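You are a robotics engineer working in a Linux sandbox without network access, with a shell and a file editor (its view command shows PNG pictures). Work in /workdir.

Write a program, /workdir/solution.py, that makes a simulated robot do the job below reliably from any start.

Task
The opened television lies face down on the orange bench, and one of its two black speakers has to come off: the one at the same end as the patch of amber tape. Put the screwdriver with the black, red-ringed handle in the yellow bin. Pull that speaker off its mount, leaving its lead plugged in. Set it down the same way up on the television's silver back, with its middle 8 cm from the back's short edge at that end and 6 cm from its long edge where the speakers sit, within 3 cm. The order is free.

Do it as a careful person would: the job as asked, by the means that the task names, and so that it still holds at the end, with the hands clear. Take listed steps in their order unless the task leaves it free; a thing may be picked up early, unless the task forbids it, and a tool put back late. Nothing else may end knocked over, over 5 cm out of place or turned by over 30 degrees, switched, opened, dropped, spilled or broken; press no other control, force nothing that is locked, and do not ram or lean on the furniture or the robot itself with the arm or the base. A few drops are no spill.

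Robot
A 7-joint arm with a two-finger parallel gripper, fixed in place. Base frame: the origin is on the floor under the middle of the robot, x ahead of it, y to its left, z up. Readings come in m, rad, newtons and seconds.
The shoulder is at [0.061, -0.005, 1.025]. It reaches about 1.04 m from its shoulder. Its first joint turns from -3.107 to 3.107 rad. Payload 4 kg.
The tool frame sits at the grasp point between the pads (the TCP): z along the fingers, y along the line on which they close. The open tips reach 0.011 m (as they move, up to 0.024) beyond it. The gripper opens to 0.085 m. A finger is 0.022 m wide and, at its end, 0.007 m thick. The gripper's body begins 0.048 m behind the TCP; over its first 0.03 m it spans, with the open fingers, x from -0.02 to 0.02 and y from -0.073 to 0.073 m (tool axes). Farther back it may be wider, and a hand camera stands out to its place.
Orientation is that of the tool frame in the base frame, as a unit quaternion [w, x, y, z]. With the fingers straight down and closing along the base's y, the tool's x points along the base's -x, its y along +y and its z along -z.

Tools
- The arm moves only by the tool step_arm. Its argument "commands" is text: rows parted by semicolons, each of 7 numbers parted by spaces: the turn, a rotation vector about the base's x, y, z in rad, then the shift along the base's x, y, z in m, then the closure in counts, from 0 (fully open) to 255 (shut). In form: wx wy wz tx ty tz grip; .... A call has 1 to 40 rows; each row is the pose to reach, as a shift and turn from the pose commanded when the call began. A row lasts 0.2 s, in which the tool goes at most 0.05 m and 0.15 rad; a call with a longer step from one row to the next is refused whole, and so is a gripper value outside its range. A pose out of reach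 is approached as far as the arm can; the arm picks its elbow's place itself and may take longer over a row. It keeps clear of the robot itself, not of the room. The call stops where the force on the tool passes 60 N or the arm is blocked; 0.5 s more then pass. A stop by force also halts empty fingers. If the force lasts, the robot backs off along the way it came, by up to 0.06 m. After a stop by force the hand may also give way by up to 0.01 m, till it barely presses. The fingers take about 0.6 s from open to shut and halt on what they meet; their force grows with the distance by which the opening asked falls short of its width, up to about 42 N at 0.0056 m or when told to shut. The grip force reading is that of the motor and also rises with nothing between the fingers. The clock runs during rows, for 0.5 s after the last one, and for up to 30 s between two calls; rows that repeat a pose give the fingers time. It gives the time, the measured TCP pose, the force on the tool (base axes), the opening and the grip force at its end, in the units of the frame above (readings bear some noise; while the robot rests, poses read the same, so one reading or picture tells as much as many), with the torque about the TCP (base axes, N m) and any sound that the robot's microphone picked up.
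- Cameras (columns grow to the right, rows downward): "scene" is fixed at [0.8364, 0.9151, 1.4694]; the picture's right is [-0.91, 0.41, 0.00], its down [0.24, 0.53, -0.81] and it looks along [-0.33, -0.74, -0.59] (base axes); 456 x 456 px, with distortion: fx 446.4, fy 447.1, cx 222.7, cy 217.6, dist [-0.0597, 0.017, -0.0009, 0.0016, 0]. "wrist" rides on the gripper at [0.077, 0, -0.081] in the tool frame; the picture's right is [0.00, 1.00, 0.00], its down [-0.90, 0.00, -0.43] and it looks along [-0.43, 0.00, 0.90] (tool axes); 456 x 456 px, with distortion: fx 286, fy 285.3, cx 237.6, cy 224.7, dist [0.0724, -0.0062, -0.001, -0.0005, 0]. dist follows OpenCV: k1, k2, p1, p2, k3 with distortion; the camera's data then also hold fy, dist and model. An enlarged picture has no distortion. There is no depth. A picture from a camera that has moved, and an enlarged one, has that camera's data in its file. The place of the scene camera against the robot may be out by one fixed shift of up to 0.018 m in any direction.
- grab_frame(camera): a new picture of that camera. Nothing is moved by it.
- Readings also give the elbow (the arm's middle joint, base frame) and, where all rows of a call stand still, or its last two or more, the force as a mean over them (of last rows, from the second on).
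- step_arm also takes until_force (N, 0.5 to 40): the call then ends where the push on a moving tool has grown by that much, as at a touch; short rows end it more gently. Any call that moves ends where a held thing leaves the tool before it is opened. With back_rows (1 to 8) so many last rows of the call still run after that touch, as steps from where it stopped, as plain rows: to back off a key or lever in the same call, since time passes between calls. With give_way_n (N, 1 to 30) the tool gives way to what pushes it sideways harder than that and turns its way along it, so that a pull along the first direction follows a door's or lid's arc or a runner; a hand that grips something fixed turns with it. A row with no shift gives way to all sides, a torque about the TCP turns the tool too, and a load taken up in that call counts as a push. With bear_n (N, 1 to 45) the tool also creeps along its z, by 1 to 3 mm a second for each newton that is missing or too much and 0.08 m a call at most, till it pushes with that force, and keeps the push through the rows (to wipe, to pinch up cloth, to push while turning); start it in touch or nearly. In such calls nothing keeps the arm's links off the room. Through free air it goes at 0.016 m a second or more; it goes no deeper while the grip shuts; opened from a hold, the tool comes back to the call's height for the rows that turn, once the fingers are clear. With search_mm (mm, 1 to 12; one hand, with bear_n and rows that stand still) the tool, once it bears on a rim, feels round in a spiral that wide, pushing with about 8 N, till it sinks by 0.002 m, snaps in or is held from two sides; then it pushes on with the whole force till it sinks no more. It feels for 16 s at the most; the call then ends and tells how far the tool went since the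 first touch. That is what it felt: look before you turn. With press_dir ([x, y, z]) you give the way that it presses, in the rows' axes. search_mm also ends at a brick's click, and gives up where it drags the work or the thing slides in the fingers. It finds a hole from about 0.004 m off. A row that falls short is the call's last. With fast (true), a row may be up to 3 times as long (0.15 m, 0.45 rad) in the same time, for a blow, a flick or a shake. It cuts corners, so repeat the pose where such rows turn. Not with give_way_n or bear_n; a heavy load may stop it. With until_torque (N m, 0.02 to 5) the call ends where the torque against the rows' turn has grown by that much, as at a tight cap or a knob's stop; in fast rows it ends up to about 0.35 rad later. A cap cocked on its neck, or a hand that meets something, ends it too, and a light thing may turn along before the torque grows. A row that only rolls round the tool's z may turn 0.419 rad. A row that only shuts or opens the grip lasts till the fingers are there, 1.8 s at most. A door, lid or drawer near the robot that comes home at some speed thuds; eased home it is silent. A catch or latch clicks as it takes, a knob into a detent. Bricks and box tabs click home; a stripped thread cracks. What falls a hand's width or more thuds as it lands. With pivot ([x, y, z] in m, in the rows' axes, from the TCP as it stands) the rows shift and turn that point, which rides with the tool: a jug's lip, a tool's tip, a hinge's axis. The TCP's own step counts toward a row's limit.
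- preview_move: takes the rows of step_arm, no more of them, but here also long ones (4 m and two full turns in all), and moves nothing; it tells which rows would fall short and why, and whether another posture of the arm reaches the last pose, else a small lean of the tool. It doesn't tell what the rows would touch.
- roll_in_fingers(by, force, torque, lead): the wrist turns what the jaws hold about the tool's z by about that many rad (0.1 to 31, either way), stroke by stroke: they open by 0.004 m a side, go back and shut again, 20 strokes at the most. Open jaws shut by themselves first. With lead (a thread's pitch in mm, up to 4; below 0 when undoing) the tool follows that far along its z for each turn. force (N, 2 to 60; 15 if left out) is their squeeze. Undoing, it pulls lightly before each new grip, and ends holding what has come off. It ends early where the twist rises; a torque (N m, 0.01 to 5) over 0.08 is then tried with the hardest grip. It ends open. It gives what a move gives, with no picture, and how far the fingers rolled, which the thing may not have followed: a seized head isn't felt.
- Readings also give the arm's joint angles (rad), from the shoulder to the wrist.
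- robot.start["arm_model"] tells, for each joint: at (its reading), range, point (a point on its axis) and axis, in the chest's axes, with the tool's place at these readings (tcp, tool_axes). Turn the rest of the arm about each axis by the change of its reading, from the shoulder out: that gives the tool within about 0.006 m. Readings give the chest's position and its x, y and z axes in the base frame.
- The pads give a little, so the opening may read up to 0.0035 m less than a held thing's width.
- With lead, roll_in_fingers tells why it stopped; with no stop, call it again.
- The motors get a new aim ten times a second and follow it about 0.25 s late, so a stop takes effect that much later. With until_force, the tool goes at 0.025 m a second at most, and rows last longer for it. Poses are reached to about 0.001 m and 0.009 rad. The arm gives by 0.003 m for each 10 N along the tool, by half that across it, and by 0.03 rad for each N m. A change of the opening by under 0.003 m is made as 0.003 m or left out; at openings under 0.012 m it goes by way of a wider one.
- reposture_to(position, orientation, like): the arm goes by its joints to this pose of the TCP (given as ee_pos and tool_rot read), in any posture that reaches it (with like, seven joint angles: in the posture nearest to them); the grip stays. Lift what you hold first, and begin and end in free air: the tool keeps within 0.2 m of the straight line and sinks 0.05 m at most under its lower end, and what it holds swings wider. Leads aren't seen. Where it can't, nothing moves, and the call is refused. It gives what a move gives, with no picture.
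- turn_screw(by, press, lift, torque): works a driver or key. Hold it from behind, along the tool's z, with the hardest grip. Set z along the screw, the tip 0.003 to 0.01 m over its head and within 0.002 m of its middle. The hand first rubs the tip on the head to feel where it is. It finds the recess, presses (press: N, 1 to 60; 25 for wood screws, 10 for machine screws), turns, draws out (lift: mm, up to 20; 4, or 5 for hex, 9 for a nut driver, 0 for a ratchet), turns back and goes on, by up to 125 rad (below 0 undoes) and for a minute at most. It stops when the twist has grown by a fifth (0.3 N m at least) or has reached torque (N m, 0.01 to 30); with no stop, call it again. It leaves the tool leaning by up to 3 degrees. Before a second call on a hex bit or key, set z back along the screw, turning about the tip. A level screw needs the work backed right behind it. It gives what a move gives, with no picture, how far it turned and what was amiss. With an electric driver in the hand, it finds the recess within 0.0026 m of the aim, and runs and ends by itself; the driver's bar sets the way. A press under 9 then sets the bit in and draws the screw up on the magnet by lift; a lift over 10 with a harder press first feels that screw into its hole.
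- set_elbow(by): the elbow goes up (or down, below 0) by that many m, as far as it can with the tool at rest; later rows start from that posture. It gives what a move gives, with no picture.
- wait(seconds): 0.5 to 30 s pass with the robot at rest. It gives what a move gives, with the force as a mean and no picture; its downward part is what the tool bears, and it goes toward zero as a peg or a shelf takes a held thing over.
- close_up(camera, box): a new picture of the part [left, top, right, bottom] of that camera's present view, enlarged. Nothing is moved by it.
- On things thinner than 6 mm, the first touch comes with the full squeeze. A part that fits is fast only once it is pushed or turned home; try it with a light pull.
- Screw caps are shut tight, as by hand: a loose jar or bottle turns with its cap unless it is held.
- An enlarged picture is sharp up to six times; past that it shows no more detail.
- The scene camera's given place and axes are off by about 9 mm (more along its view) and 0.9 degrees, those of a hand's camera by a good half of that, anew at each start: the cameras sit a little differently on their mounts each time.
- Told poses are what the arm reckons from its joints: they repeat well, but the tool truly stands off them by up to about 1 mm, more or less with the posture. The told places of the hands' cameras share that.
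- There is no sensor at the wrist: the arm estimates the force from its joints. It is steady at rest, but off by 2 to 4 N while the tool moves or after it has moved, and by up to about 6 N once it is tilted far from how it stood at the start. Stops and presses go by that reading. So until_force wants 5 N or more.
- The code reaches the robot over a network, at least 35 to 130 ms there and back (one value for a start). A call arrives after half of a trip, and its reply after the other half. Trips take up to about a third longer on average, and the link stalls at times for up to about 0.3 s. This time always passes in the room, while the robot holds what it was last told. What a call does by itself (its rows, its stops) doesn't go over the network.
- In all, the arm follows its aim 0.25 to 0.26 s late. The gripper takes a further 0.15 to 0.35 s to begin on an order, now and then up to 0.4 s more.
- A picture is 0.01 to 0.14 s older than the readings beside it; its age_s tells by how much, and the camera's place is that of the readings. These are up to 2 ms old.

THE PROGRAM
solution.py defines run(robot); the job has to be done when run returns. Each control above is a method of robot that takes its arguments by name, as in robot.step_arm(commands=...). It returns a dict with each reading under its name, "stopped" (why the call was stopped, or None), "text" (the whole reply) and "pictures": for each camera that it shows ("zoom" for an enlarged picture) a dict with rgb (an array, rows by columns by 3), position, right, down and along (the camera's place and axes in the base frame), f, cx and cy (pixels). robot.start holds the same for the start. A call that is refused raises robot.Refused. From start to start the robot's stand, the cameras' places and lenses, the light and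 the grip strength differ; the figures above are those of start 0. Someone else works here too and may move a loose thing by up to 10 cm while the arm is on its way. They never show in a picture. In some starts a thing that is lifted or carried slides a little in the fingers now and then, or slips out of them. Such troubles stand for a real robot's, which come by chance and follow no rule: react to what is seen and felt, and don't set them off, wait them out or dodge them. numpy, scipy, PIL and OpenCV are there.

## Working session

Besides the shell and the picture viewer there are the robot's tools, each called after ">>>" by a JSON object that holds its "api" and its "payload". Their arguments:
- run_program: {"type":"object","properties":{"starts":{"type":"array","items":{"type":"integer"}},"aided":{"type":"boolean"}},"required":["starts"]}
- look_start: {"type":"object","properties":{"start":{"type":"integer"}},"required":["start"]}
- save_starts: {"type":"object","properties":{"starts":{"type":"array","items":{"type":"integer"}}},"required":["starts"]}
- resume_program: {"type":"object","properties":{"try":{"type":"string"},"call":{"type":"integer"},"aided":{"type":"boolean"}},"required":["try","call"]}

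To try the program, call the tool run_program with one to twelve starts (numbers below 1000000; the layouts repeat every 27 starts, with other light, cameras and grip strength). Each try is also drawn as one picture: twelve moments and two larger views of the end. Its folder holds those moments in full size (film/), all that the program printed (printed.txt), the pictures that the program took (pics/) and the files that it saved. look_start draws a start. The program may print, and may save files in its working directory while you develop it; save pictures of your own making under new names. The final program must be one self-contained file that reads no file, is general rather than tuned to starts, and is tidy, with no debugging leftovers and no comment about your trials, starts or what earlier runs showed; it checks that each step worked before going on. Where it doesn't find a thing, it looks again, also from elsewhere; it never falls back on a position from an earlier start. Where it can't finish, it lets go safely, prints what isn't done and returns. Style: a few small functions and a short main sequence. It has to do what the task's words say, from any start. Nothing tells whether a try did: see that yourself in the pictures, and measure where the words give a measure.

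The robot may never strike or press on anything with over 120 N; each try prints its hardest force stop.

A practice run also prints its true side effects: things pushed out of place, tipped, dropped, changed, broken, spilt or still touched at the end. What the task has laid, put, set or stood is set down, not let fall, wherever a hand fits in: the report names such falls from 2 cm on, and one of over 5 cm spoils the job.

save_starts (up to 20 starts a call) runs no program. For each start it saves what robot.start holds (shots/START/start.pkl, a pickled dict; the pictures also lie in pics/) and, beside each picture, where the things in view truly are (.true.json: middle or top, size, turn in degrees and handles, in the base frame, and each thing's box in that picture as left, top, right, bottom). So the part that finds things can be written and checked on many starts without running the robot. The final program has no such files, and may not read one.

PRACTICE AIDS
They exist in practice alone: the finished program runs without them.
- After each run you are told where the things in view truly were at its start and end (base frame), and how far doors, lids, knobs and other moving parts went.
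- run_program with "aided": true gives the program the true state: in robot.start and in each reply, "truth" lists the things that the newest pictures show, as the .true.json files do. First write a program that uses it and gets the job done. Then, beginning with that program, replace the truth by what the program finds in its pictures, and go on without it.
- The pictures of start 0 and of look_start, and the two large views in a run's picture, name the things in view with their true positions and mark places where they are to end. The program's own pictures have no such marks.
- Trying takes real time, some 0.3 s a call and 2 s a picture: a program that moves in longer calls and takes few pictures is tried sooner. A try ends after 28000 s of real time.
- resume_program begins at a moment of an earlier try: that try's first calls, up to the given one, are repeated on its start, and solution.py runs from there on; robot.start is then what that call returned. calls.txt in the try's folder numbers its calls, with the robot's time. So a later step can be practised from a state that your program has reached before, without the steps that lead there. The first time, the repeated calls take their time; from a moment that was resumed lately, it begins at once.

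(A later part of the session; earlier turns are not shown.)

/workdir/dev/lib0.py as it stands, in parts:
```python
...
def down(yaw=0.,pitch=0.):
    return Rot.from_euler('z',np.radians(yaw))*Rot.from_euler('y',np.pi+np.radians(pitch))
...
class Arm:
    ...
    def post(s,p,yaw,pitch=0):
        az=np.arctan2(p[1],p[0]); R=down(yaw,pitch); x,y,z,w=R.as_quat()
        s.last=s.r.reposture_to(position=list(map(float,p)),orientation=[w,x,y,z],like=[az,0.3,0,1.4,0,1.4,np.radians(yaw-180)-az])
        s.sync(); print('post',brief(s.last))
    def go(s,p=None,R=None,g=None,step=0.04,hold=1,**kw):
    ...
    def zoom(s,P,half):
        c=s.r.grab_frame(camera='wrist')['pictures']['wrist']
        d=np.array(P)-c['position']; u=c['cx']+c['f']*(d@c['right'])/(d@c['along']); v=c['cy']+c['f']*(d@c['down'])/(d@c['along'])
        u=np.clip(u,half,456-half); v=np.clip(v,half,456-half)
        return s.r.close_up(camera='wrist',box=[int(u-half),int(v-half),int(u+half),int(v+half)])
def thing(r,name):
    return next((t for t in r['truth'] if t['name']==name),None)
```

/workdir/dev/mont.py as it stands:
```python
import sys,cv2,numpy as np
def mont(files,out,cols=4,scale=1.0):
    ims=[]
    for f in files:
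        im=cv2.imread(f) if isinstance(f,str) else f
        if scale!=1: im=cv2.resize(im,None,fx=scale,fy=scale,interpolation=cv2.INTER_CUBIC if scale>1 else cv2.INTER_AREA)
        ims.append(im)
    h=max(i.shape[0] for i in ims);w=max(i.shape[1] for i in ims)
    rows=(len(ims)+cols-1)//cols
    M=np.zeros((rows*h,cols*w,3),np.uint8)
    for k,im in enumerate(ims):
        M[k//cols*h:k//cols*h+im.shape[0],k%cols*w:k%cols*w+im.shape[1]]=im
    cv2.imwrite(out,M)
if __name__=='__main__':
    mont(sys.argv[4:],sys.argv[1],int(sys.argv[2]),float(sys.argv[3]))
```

View /workdir/dev/m0.png

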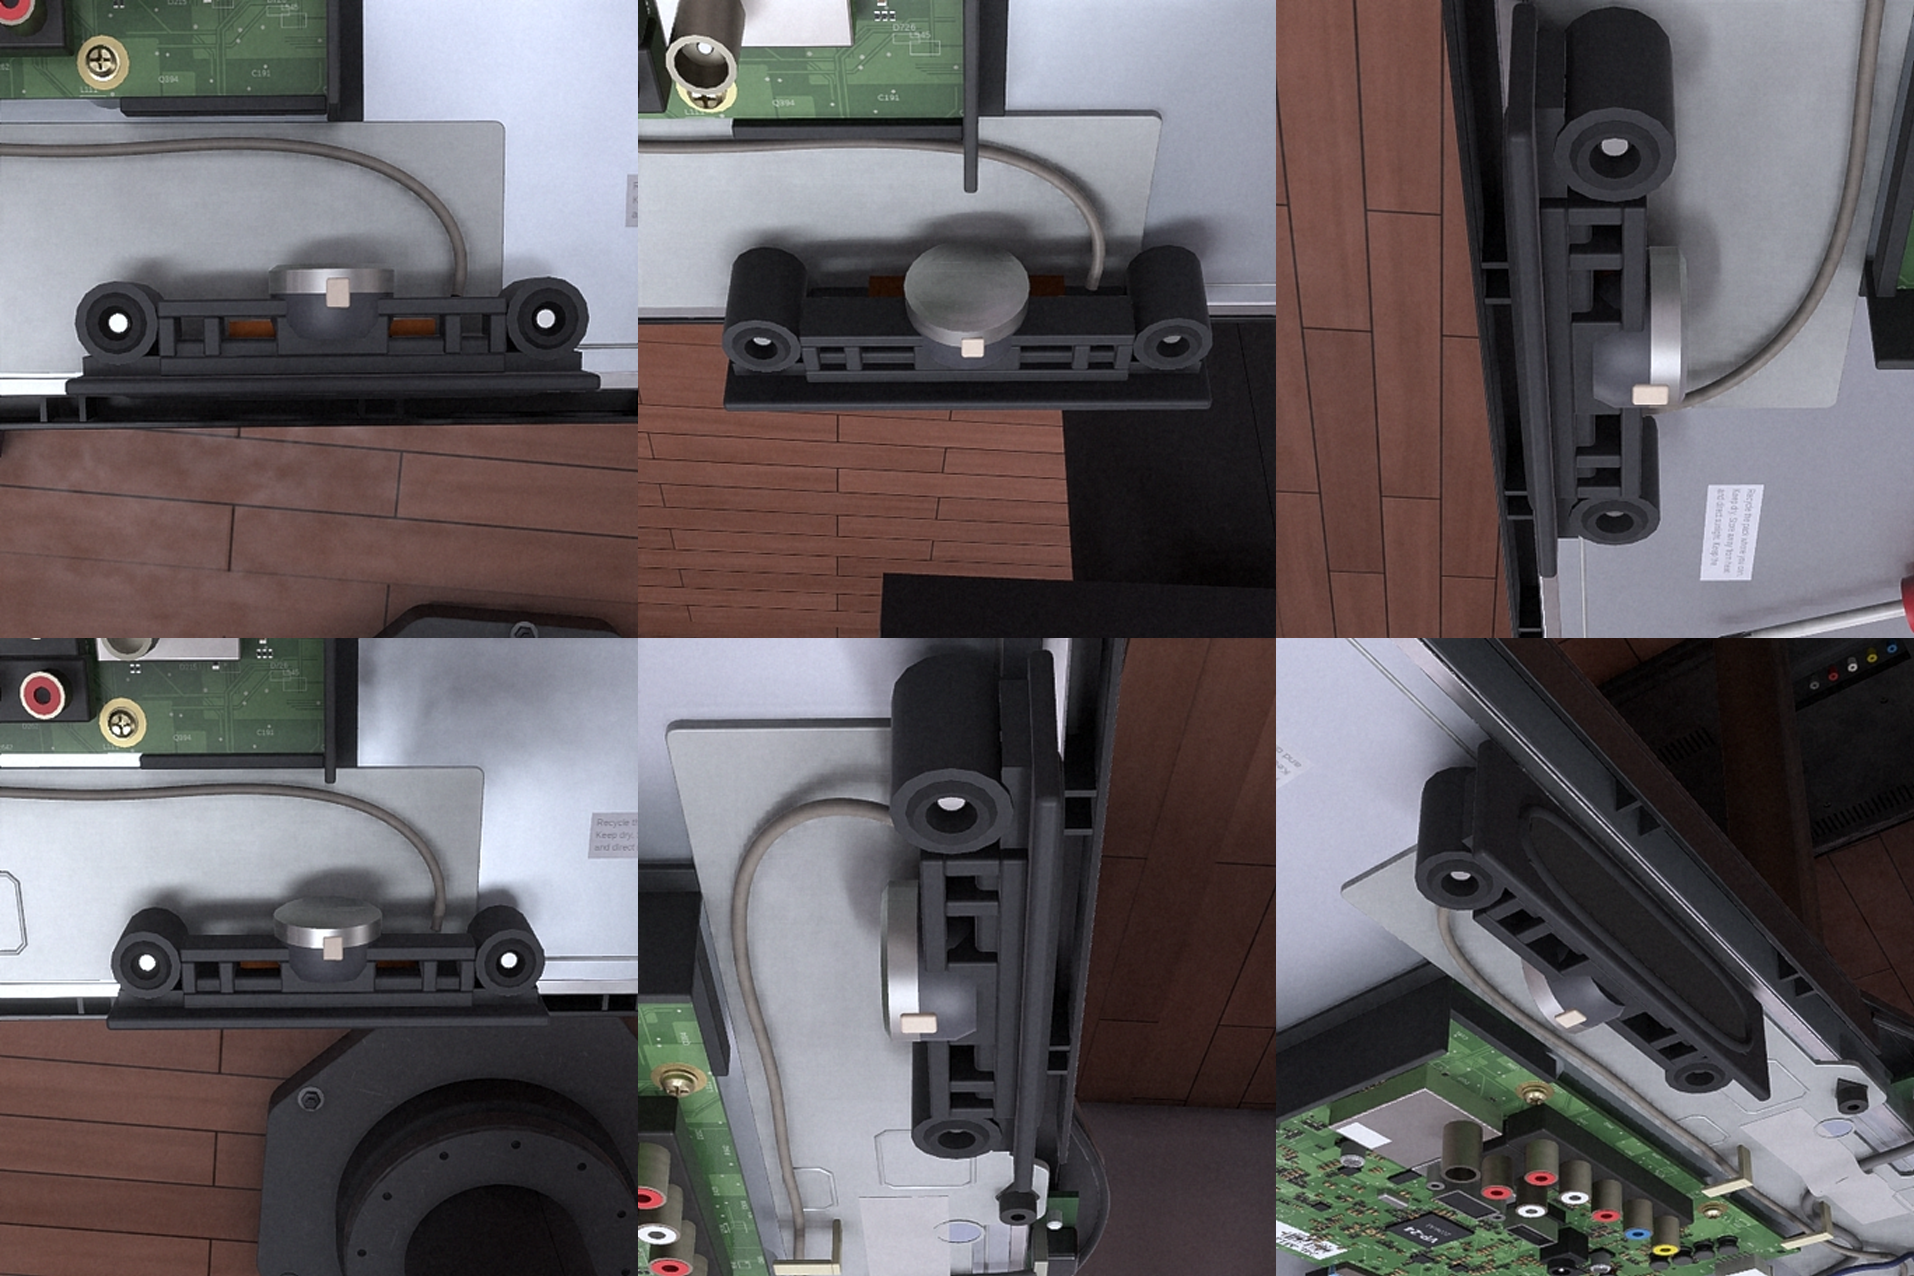

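View /workdir/dev/m1.png

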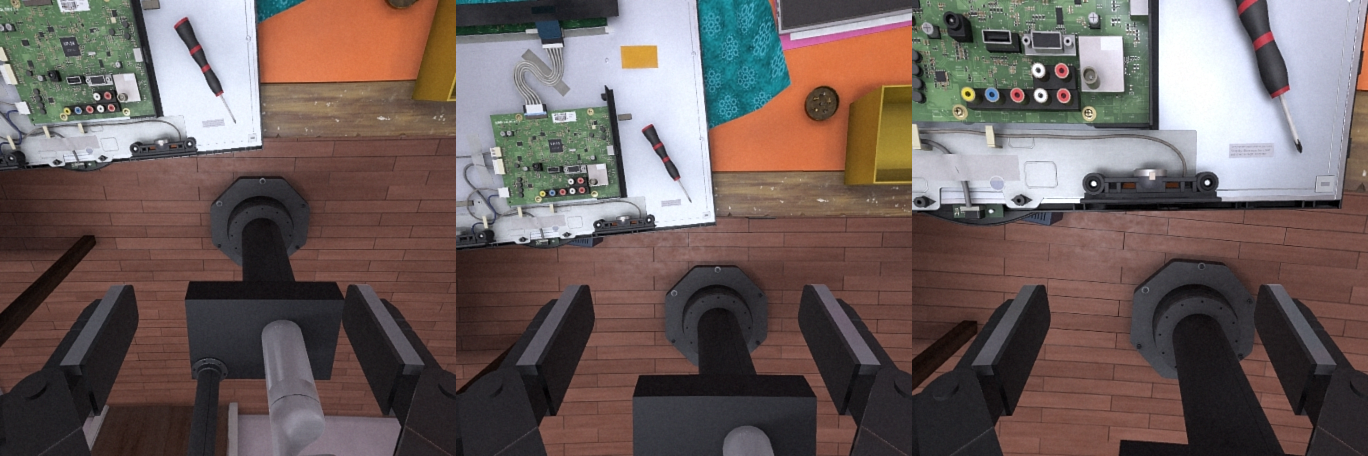

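```bash
cd /workdir; cat dev/lib0.py > solution.py; cat >> solution.py <<'E'
def run(robot):
    a=Arm(robot)
    sd=np.array(thing(robot.start,'black cross-head screwdriver')['centre'])
    bn=np.array(thing(robot.start,'salvage bin')['centre'])
    sp=np.array(thing(robot.start,'right speaker')['centre'])
    def pics():
        robot.grab_frame(camera='wrist'); r=robot.grab_frame(camera='scene')
        for n in ('black cross-head screwdriver','right speaker','opened television','salvage bin'):
            t=thing(r,n)
            if t: print('   ',n,t['centre'],t['yaw'],t['tilt'],t['foot_top_z'])
    a.post([0.5,0.1,1.1],180)
    d=np.array([np.cos(np.radians(30)),np.sin(np.radians(30)),0])
    h=sd+0.015*d
    a.go([h[0],h[1],0.92],down(210),g=125); a.zoom(sd,100)
    a.go([h[0],h[1],0.835])
    a.go([h[0],h[1],0.81],until_force=6,step=0.004)
    a.go(hold=2)
    a.go(a.p+[0,0,0.004]); pics()
    a.go(g=255,hold=1); pics()
    a.go([h[0],h[1],0.92]); pics()
    a.go([bn[0],bn[1],0.92],down(270)); pics()
    a.go([bn[0],bn[1],0.83]); pics()
    a.go([bn[0],bn[1],0.80],until_force=6,step=0.004); pics()
    a.go(a.p+[0,0,0.002])
    a.go(g=165); pics()
    a.go([bn[0],bn[1],0.95]); pics()
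    a.go([sp[0],sp[1],0.92],down(275),g=135); pics()
    a.go([sp[0],sp[1],0.829],step=0.02); pics()
    a.go(g=255); pics()
    for k in range(10):
        a.go(a.p+[0,0,0.003],hold=0)
        if k%2: pics()
    a.go(a.p+[0,0,0.004],hold=2); pics()
    goal=sp+[0.049,-0.059,0]
    p0=a.p.copy()
    for k in range(1,5):
        a.go(p0+(goal-sp)*k/4,step=0.01,hold=2)
    pics()
    a.go([goal[0],goal[1],0.815],until_force=6,step=0.004); pics()
    a.go(g=135); pics()
    a.go([goal[0],goal[1],0.93]); pics()
    a.go([goal[0]-0.04,goal[1]+0.06,0.98],down(185,15)); a.zoom(goal+[0,0.1,0],170)
E
```

```text
(no output)
```

>>> {"api": "run_program", "payload": {"starts": [0], "aided": true}}

```text
start 0: the program ran to its end; ended at 62 s after 82 calls; force stops 0; side effects: none; picture: runs/005_start0/film.png
truly, at the start (base frame, m): black cross-head screwdriver middle [0.587, 0.136, 0.807], turned -150.0 degrees; salvage bin middle [0.62, -0.23, 0.817], turned 0.0 degrees; opened television middle [0.64, 0.353, 0.801], turned -85.0 degrees; right speaker middle [0.501, 0.207, 0.813], turned -85.0 degrees; tin lid middle [0.682, -0.097, 0.784], turned -90.0 degrees
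truly, at the end (base frame, m): salvage bin middle [0.62, -0.23, 0.817], turned 0.0 degrees; opened television middle [0.639, 0.352, 0.801], turned -85.0 degrees; right speaker middle [0.548, 0.147, 0.812], turned -85.0 degrees; board screw middle [0.544, 0.253, 0.804], turned -85.0 degrees; right speaker lead middle [0.544, 0.279, 0.809]; main board middle [0.609, 0.303, 0.812], turned 169.0 degrees; board screw middle [0.536, 0.337, 0.804], turned -85.0 degrees; tape on the bracket middle [0.5, 0.342, 0.801], its own corners [[0.487, 0.381, 0.801], [0.494, 0.301, 0.801], [0.512, 0.303, 0.801], [0.505, 0.383, 0.801]], 100% lying open; key and sensor board middle [0.467, 0.336, 0.795], turned -85.0 degrees; board screw middle [0.664, 0.252, 0.805], turned -85.0 degrees; speaker lead plug middle [0.545, 0.385, 0.808], turned 169.0 degrees; key lead plug middle [0.583, 0.388, 0.808], turned 168.0 degrees; key lead middle [0.537, 0.396, 0.802]; television bezel middle [0.632, 0.352, 0.789], turned -85.0 degrees; left speaker lead middle [0.513, 0.412, 0.806]; backlight lead plug middle [0.604, 0.39, 0.808], turned 168.0 degrees
 t=51.1 p=[0.5366, 0.1634, 0.8627] F=[-0.4, -0.7, 0.0] T=[-0.16, -0.08, -0.13] gap=0.0224 ff=41.7 q=[0.09, 0.68, -0.4, 1.57, 0.31, 0.95, 1.08] stop=None ['mean force: [-0.49, -0.45, -0.17]']
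go [0.55  0.148 0.863] t=52.5 p=[0.5494, 0.1482, 0.8626] F=[-1.3, -0.3, -0.5] T=[-0.1, -0.24, -0.11] gap=0.0224 ff=41.5 q=[0.05, 0.7, -0.4, 1.54, 0.31, 0.96, 1.12] stop=None ['mean force: [-1.2, -0.23, -0.38]']
    black cross-head screwdriver [0.618, -0.245, 0.79] -90.0 2 [0.779, 0.801]
    right speaker [0.549, 0.148, 0.847] -85.0 0 [0.834, 0.859]
    opened television [0.639, 0.352, 0.801] -85.0 0 [0.783, 0.819]
    salvage bin [0.62, -0.23, 0.817] 0.0 0 [0.78, 0.855]
go [0.55  0.148 0.815] t=55.7 p=[0.55, 0.1482, 0.8283] F=[-0.5, 0.8, 1.2] T=[-0.19, -0.05, -0.02] gap=0.0224 ff=41.5 q=[0.06, 0.75, -0.38, 1.57, 0.33, 0.88, 1.1] stop=stopped in row 12: the force on the tool changed by as much as was asked; the commanded pose now lies on the row's line, as far along as the tool got ["stopped in row 12: the force on the tool changed by as much as was asked; the commanded pose now lies on the row's line, as far along as the tool got"]
    black cross-head screwdriver [0.618, -0.245, 0.79] -90.0 2 [0.779, 0.801]
    right speaker [0.55, 0.148, 0.812] -85.0 1 [0.799, 0.826]
    opened television [0.639, 0.352, 0.801] -85.0 0 [0.783, 0.819]
    salvage bin [0.62, -0.23, 0.817] 0.0 0 [0.78, 0.855]
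go [0.55   0.1482 0.8283] t=57.2 p=[0.5487, 0.1479, 0.8281] F=[-0.1, 0.4, -0.5] T=[-0.15, 0.04, -0.12] gap=0.0405 ff=0.2 q=[0.07, 0.75, -0.38, 1.57, 0.33, 0.88, 1.1] stop=None ['mean force: [-0.31, 0.55, -0.11]']
    black cross-head screwdriver [0.618, -0.245, 0.79] -90.0 2 [0.779, 0.801]
    right speaker [0.548, 0.147, 0.812] -85.0 1 [0.799, 0.826]
    opened television [0.639, 0.352, 0.801] -85.0 0 [0.783, 0.819]
    salvage bin [0.62, -0.23, 0.817] 0.0 0 [0.78, 0.855]
go [0.55  0.148 0.93 ] t=58.7 p=[0.5494, 0.1482, 0.9302] F=[-2.0, 1.2, -0.5] T=[-0.3, -0.23, -0.17] gap=0.0405 ff=0.0 q=[0.04, 0.62, -0.43, 1.44, 0.27, 1.14, 1.15] stop=None []
    black cross-head screwdriver [0.618, -0.245, 0.79] -90.0 2 [0.779, 0.801]
    right speaker [0.548, 0.147, 0.812] -85.0 1 [0.799, 0.826]
    opened television [0.639, 0.352, 0.801] -85.0 0 [0.783, 0.819]
    salvage bin [0.62, -0.23, 0.817] 0.0 0 [0.78, 0.855]
go [0.51  0.208 0.98 ] t=62.3 p=[0.5092, 0.2076, 0.9796] F=[-0.9, 0.6, -0.7] T=[-0.18, -0.01, -0.06] gap=0.0405 ff=0.0 q=[0.46, 0.34, -0.04, 1.7, 0.15, 0.87, -0.49] stop=None []
```

```bash
cd /workdir; python3 - <<'E'
import re
last={}
for l in open('runs/005_start0/printed.txt'):
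    l=l.rstrip()
    if l.startswith('    '):
        n=l.split('[')[0]
        if last.get(n)!=l: print(l)
        last[n]=l
    else:
        l=re.sub(r'q=\[.*?\] ','',l); l=re.sub(r'stop=None ','',l);print(l[:170])
E
P=runs/005_start0/pics; ls $P/*.png | xargs -n1 basename | tr '\n' ' '
```

```text
post t=8.1 p=[0.4996, 0.1005, 1.1002] F=[-0.7, 0.1, 0.2] T=[-0.08, -0.14, -0.07] gap=0.0851 ff=0.0 []
go [0.6    0.1435 0.92  ] t=10.1 p=[0.6004, 0.1428, 0.9187] F=[-1.1, -0.1, -0.4] T=[-0.1, -0.12, 0.04] gap=0.044 ff=0.0 []
go [0.6    0.1435 0.835 ] t=11.6 p=[0.6004, 0.1426, 0.8346] F=[-0.7, 1.0, 0.6] T=[-0.29, -0.05, -0.02] gap=0.044 ff=0.0 []
go [0.6    0.1435 0.81  ] t=13.4 p=[0.6016, 0.1432, 0.8216] F=[0.2, 0.8, 0.9] T=[-0.36, -0.13, -0.09] gap=0.044 ff=0.2 stop=stopped in row 6: the force on the tool change
go [0.6016 0.1432 0.8216] t=14.6 p=[0.6013, 0.1432, 0.8215] F=[-0.3, 0.5, 0.4] T=[-0.34, -0.12, -0.11] gap=0.044 ff=0.0 ['mean force: [-0.16, 0.57, 0.59]']
go [0.6016 0.1432 0.8256] t=15.6 p=[0.6002, 0.1433, 0.825] F=[-2.0, 0.5, -0.1] T=[-0.12, -0.15, -0.12] gap=0.044 ff=0.1 []
    black cross-head screwdriver [0.587, 0.136, 0.807] -149.0 2 [0.795, 0.818]
    right speaker [0.501, 0.207, 0.813] -85.0 0 [0.801, 0.826]
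    opened television [0.64, 0.353, 0.801] -85.0 0 [0.783, 0.819]
    salvage bin [0.62, -0.23, 0.817] 0.0 0 [0.78, 0.855]
go [0.6016 0.1432 0.8256] t=17.3 p=[0.6003, 0.1432, 0.8249] F=[-2.1, 0.6, 0.3] T=[-0.13, -0.17, -0.12] gap=0.0136 ff=42.1 ['mean force: [-1.96, 0.49, 0.12]']
    black cross-head screwdriver [0.587, 0.136, 0.807] -150.0 2 [0.795, 0.818]
go [0.6    0.1435 0.92  ] t=18.9 p=[0.5988, 0.1432, 0.9197] F=[0.1, 0.7, 0.2] T=[-0.3, 0.11, -0.08] gap=0.0136 ff=42.2 []
    black cross-head screwdriver [0.586, 0.136, 0.901] -150.0 2 [0.89, 0.913]
go [ 0.62 -0.23  0.92] t=21.8 p=[0.6189, -0.2303, 0.9189] F=[-0.2, 0.6, 0.7] T=[-0.16, 0.14, -0.14] gap=0.0136 ff=41.7 []
    black cross-head screwdriver [0.619, -0.245, 0.901] -90.0 1 [0.89, 0.912]
go [ 0.62 -0.23  0.83] t=23.3 p=[0.6191, -0.2306, 0.8295] F=[-0.7, 0.4, -0.1] T=[-0.26, 0.01, -0.03] gap=0.0136 ff=42.1 []
    black cross-head screwdriver [0.619, -0.245, 0.811] -90.0 1 [0.8, 0.822]
go [ 0.62 -0.23  0.8 ] t=25.7 p=[0.6196, -0.2306, 0.8083] F=[-0.8, 0.6, -0.2] T=[-0.4, 0.06, -0.2] gap=0.0136 ff=41.5 stop=stopped in row 8: the force on the tool changed
    black cross-head screwdriver [0.619, -0.245, 0.79] -90.0 2 [0.779, 0.801]
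go [ 0.6196 -0.2306  0.8103] t=26.8 p=[0.6185, -0.2301, 0.8103] F=[-1.6, 1.2, -0.1] T=[-0.48, -0.28, -0.18] gap=0.0136 ff=42.1 []
go [ 0.6196 -0.2306  0.8103] t=28.2 p=[0.6186, -0.2302, 0.8103] F=[-1.2, 0.6, -0.2] T=[-0.24, -0.04, -0.08] gap=0.0299 ff=0.0 ['mean force: [-1.33, 0.69, -0.14]']
    black cross-head screwdriver [0.618, -0.245, 0.79] -90.0 2 [0.779, 0.801]
go [ 0.62 -0.23  0.95] t=29.9 p=[0.6192, -0.229, 0.951] F=[-0.6, -0.8, 0.1] T=[0.02, -0.12, -0.16] gap=0.0299 ff=0.0 []
go [0.501 0.207 0.92 ] t=33.4 p=[0.4996, 0.2076, 0.9196] F=[-1.2, -0.7, -1.3] T=[-0.04, -0.29, -0.2] gap=0.04 ff=0.0 []
go [0.501 0.207 0.829] t=35.3 p=[0.5002, 0.2077, 0.8289] F=[-0.3, 1.1, 0.2] T=[-0.49, -0.01, -0.03] gap=0.04 ff=0.1 []
go [0.501 0.207 0.829] t=37.0 p=[0.5006, 0.2078, 0.8293] F=[0.3, 1.4, 0.8] T=[-0.44, -0.1, -0.07] gap=0.0224 ff=41.2 ['mean force: [-0.07, 1.35, 0.57]']
go [0.501 0.207 0.832] t=37.9 p=[0.4998, 0.2076, 0.8294] F=[0.9, 2.2, -7.1] T=[-0.33, 0.2, -0.22] gap=0.0224 ff=41.8 []
go [0.501 0.207 0.835] t=38.7 p=[0.4998, 0.2075, 0.8299] F=[0.7, 2.0, -13.3] T=[-0.07, -0.08, -0.19] gap=0.0224 ff=41.7 []
    right speaker [0.499, 0.207, 0.815] -85.0 0 [0.803, 0.827]
    opened television [0.639, 0.352, 0.802] -85.0 0 [0.784, 0.819]
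go [0.501 0.207 0.838] t=39.6 p=[0.5003, 0.2076, 0.84] F=[-3.2, -0.9, -0.5] T=[-0.04, -0.01, -0.13] gap=0.0224 ff=41.8 ['heard: pop']
go [0.501 0.207 0.841] t=40.4 p=[0.5004, 0.2075, 0.841] F=[-2.3, -0.3, -0.8] T=[-0.13, -0.07, -0.15] gap=0.0224 ff=41.7 []
    right speaker [0.5, 0.207, 0.825] -85.0 0 [0.813, 0.838]
    opened television [0.639, 0.352, 0.801] -85.0 0 [0.783, 0.819]
go [0.501 0.207 0.844] t=41.3 p=[0.5, 0.2075, 0.8441] F=[-1.9, -0.5, -1.5] T=[-0.16, -0.19, -0.16] gap=0.0224 ff=42.3 []
go [0.501 0.207 0.847] t=42.1 p=[0.5003, 0.2077, 0.8474] F=[-1.2, 0.2, -0.4] T=[-0.1, -0.11, -0.08] gap=0.0224 ff=42.0 []
    right speaker [0.5, 0.207, 0.831] -85.0 0 [0.819, 0.844]
go [0.501 0.207 0.85 ] t=43.0 p=[0.4999, 0.2074, 0.8498] F=[-0.7, -0.1, -0.9] T=[-0.09, -0.03, -0.06] gap=0.0224 ff=41.7 []
go [0.501 0.207 0.853] t=43.8 p=[0.5001, 0.2075, 0.8532] F=[-1.2, 0.5, -1.0] T=[-0.17, -0.04, -0.29] gap=0.0224 ff=41.7 []
    right speaker [0.5, 0.207, 0.837] -85.0 0 [0.825, 0.85]
go [0.501 0.207 0.856] t=44.7 p=[0.5002, 0.2075, 0.8564] F=[-0.6, 1.0, -0.5] T=[-0.3, -0.02, -0.13] gap=0.0224 ff=42.0 []
go [0.501 0.207 0.859] t=45.5 p=[0.5001, 0.2075, 0.8593] F=[-0.2, 0.0, -0.2] T=[-0.12, 0.03, -0.21] gap=0.0224 ff=41.7 []
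    right speaker [0.5, 0.207, 0.843] -85.0 0 [0.831, 0.856]
go [0.501 0.207 0.863] t=46.9 p=[0.5001, 0.2076, 0.8628] F=[-0.4, 0.1, -1.5] T=[-0.12, -0.13, -0.08] gap=0.0224 ff=41.7 ['mean force: [-0.59, 0.12, -1.15]']
    right speaker [0.5, 0.207, 0.847] -85.0 0 [0.834, 0.859]
go [0.5132 0.1922 0.863 ] t=48.4 p=[0.512, 0.1924, 0.8626] F=[-1.2, 0.4, -1.3] T=[-0.17, -0.08, -0.18] gap=0.0224 ff=41.7 ['mean force: [-1.27, 0.22, -1.17]']
go [0.5255 0.1775 0.863 ] t=49.8 p=[0.5243, 0.1777, 0.8627] F=[-0.7, 1.0, 0.1] T=[-0.31, -0.01, -0.09] gap=0.0224 ff=41.9 ['mean force: [-0.62, 0.61, 0.12]']
go [0.5378 0.1628 0.863 ] t=51.1 p=[0.5366, 0.1634, 0.8627] F=[-0.4, -0.7, 0.0] T=[-0.16, -0.08, -0.13] gap=0.0224 ff=41.7 ['mean force: [-0.49, -0.45, -0.17]']
go [0.55  0.148 0.863] t=52.5 p=[0.5494, 0.1482, 0.8626] F=[-1.3, -0.3, -0.5] T=[-0.1, -0.24, -0.11] gap=0.0224 ff=41.5 ['mean force: [-1.2, -0.23, -0.38]']
    right speaker [0.549, 0.148, 0.847] -85.0 0 [0.834, 0.859]
go [0.55  0.148 0.815] t=55.7 p=[0.55, 0.1482, 0.8283] F=[-0.5, 0.8, 1.2] T=[-0.19, -0.05, -0.02] gap=0.0224 ff=41.5 stop=stopped in row 12: the force on the tool changed
    right speaker [0.55, 0.148, 0.812] -85.0 1 [0.799, 0.826]
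go [0.55   0.1482 0.8283] t=57.2 p=[0.5487, 0.1479, 0.8281] F=[-0.1, 0.4, -0.5] T=[-0.15, 0.04, -0.12] gap=0.0405 ff=0.2 ['mean force: [-0.31, 0.55, -0.11]']
    right speaker [0.548, 0.147, 0.812] -85.0 1 [0.799, 0.826]
go [0.55  0.148 0.93 ] t=58.7 p=[0.5494, 0.1482, 0.9302] F=[-2.0, 1.2, -0.5] T=[-0.3, -0.23, -0.17] gap=0.0405 ff=0.0 []
go [0.51  0.208 0.98 ] t=62.3 p=[0.5092, 0.2076, 0.9796] F=[-0.9, 0.6, -0.7] T=[-0.18, -0.01, -0.06] gap=0.0405 ff=0.0 []
000_scene.png 000_wrist.png 004_wrist.png 005_zoom.png 011_wrist.png 012_scene.png 014_wrist.png 015_scene.png 017_wrist.png 018_scene.png 020_wrist.png 021_scene.png 023_wrist.png 024_scene.png 026_wrist.png 027_scene.png 030_wrist.png 031_scene.png 033_wrist.png 034_scene.png 036_wrist.png 037_scene.png 039_wrist.png 040_scene.png 042_wrist.png 043_scene.png 046_wrist.png 047_scene.png 050_wrist.png 051_scene.png 054_wrist.png 055_scene.png 058_wrist.png 059_scene.png 062_wrist.png 063_scene.png 065_wrist.png 066_scene.png 072_wrist.png 073_scene.png 075_wrist.png 076_scene.png 078_wrist.png 079_scene.png 081_wrist.png 082_scene.png 084_wrist.png 085_zoom.png 
```

```bash
cd /workdir; P=runs/005_start0/pics; python3 dev/mont.py dev/m0.png 4 1 $P/005_zoom.png $P/017_wrist.png $P/020_wrist.png $P/026_wrist.png $P/027_scene.png $P/033_wrist.png $P/036_wrist.png $P/042_wrist.png $P/065_wrist.png $P/075_wrist.png $P/081_wrist.png $P/085_zoom.png
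```

```text
(no output)
```

View /workdir/dev/m0.png

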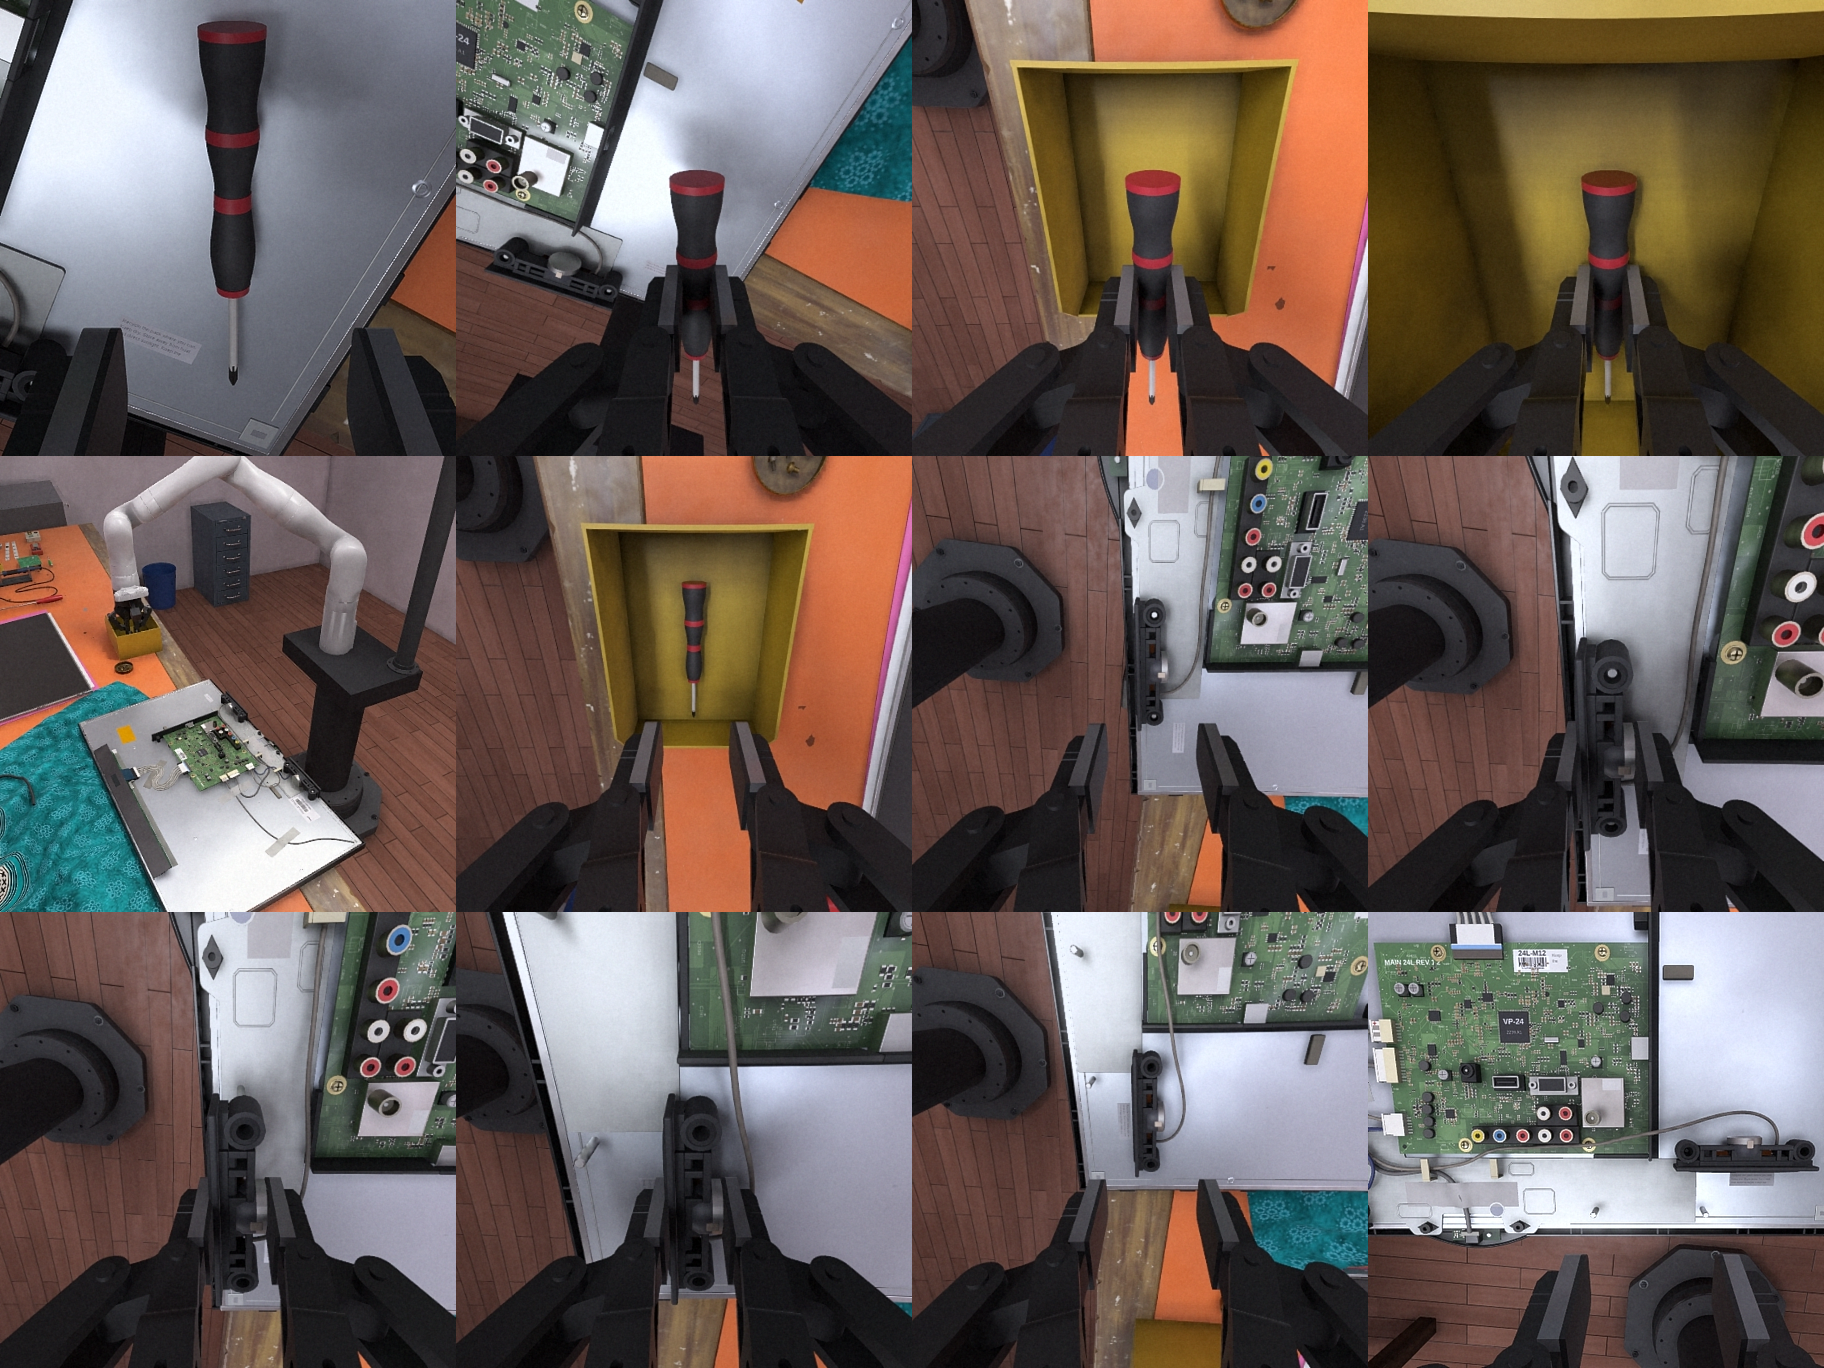

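```bash
cd /workdir; cat dev/lib0.py > solution.py; cat >> solution.py <<'E'
SD,SP,TV,BN='black cross-head screwdriver','right speaker','opened television','salvage bin'
def run(robot):
    a=Arm(robot)
    S={}
    def upd(r):
        for n in (SD,SP,TV,BN,'tin lid'):
            t=thing(r,n)
            if t:
                S[n]=t; print('   ',n,t['centre'],t['yaw'],t['tilt'],t['foot_top_z'])
    def pics(c='wrist'):
        upd(robot.grab_frame(camera=c))
    upd(robot.start)
    P=lambda n: np.array(S[n]['centre'])
    a.post([0.45,0.1,1.12],180,20); pics(); pics('scene')
    def handle():
        y=S[SD]['yaw']+180; return P(SD)+0.015*np.array([np.cos(np.radians(y)),np.sin(np.radians(y)),0]),y+180
    for k in range(3):
        h,y=handle()
        a.go([h[0],h[1],0.92],down(y),g=125); pics()
        if np.linalg.norm(handle()[0]-h)<0.003: break
    a.go([h[0],h[1],h[2]+0.017]); pics()
    a.go(g=255,hold=1)
    a.go([h[0],h[1],0.92]); pics()
    bn=P(BN)
    a.go([bn[0],bn[1]+0.012,0.92],down(270)); pics()
    bn=P(BN)
    a.go([bn[0],bn[1]+0.012,0.92],down(270+S[BN]['yaw']))
    a.go([bn[0],bn[1]+0.012,0.83]); pics()
    a.go([bn[0],bn[1]+0.012,0.80],until_force=6,step=0.004)
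    a.go(g=165)
    a.go([bn[0],bn[1],0.95]); pics()
    sp=P(SP)
    a.go([sp[0],sp[1],0.92],down(275),g=135); pics()
    a.go([sp[0],sp[1],0.829],step=0.02)
    a.go(g=255)
    for k in range(12):
        r=a.go(a.p+[0,0,0.002],hold=0)
        if 'pop' in r['text']: break
        if k>=3 and k%2: pics()
    a.go([sp[0],sp[1],0.86],hold=2); pics()
    goal=sp+[0.049,-0.059,0]
    a.go([goal[0],goal[1],0.86],step=0.02); pics()
    a.go([goal[0],goal[1],0.815],until_force=6,step=0.004); pics()
    a.go(g=135)
    a.go([goal[0],goal[1],0.93]); pics()
E
cat > dev/summ.py <<'E'
import re,sys
for d in sys.argv[1:]:
    print('==',d); last={}; fz=0
    for l in open(d+'/printed.txt'):
        l=l.rstrip()
        if l.startswith('    '):
            n=l.split('[')[0].strip()
            v=[float(x) for x in re.findall(r'-?\d+\.?\d*',l[l.index('['):])]
            if n not in last or max(abs(a-b) for a,b in zip(v[:3],last[n]))>0.0025 or abs(v[3]-last[n][3])>2 or abs(v[4]-last[n][4])>2:
                if n in last: print('  ',t,n.split()[-1],v[:5])
                last[n]=v
        else:
            t=re.search(r't=(\S+)',l).group(1)
            F=eval(re.search(r'F=(\[.*?\])',l).group(1)); fz=min(fz,F[2])
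            if 'heard' in l or 'left' in l or 'reach' in l or 'blocked' in l: print('  ',t,re.search(r'p=(\[.*?\])',l).group(1),'minFz',fz,re.search(r'ff=\S+',l).group(0),l[l.index('stop='):][:200])
E
```

```text
(no output)
```

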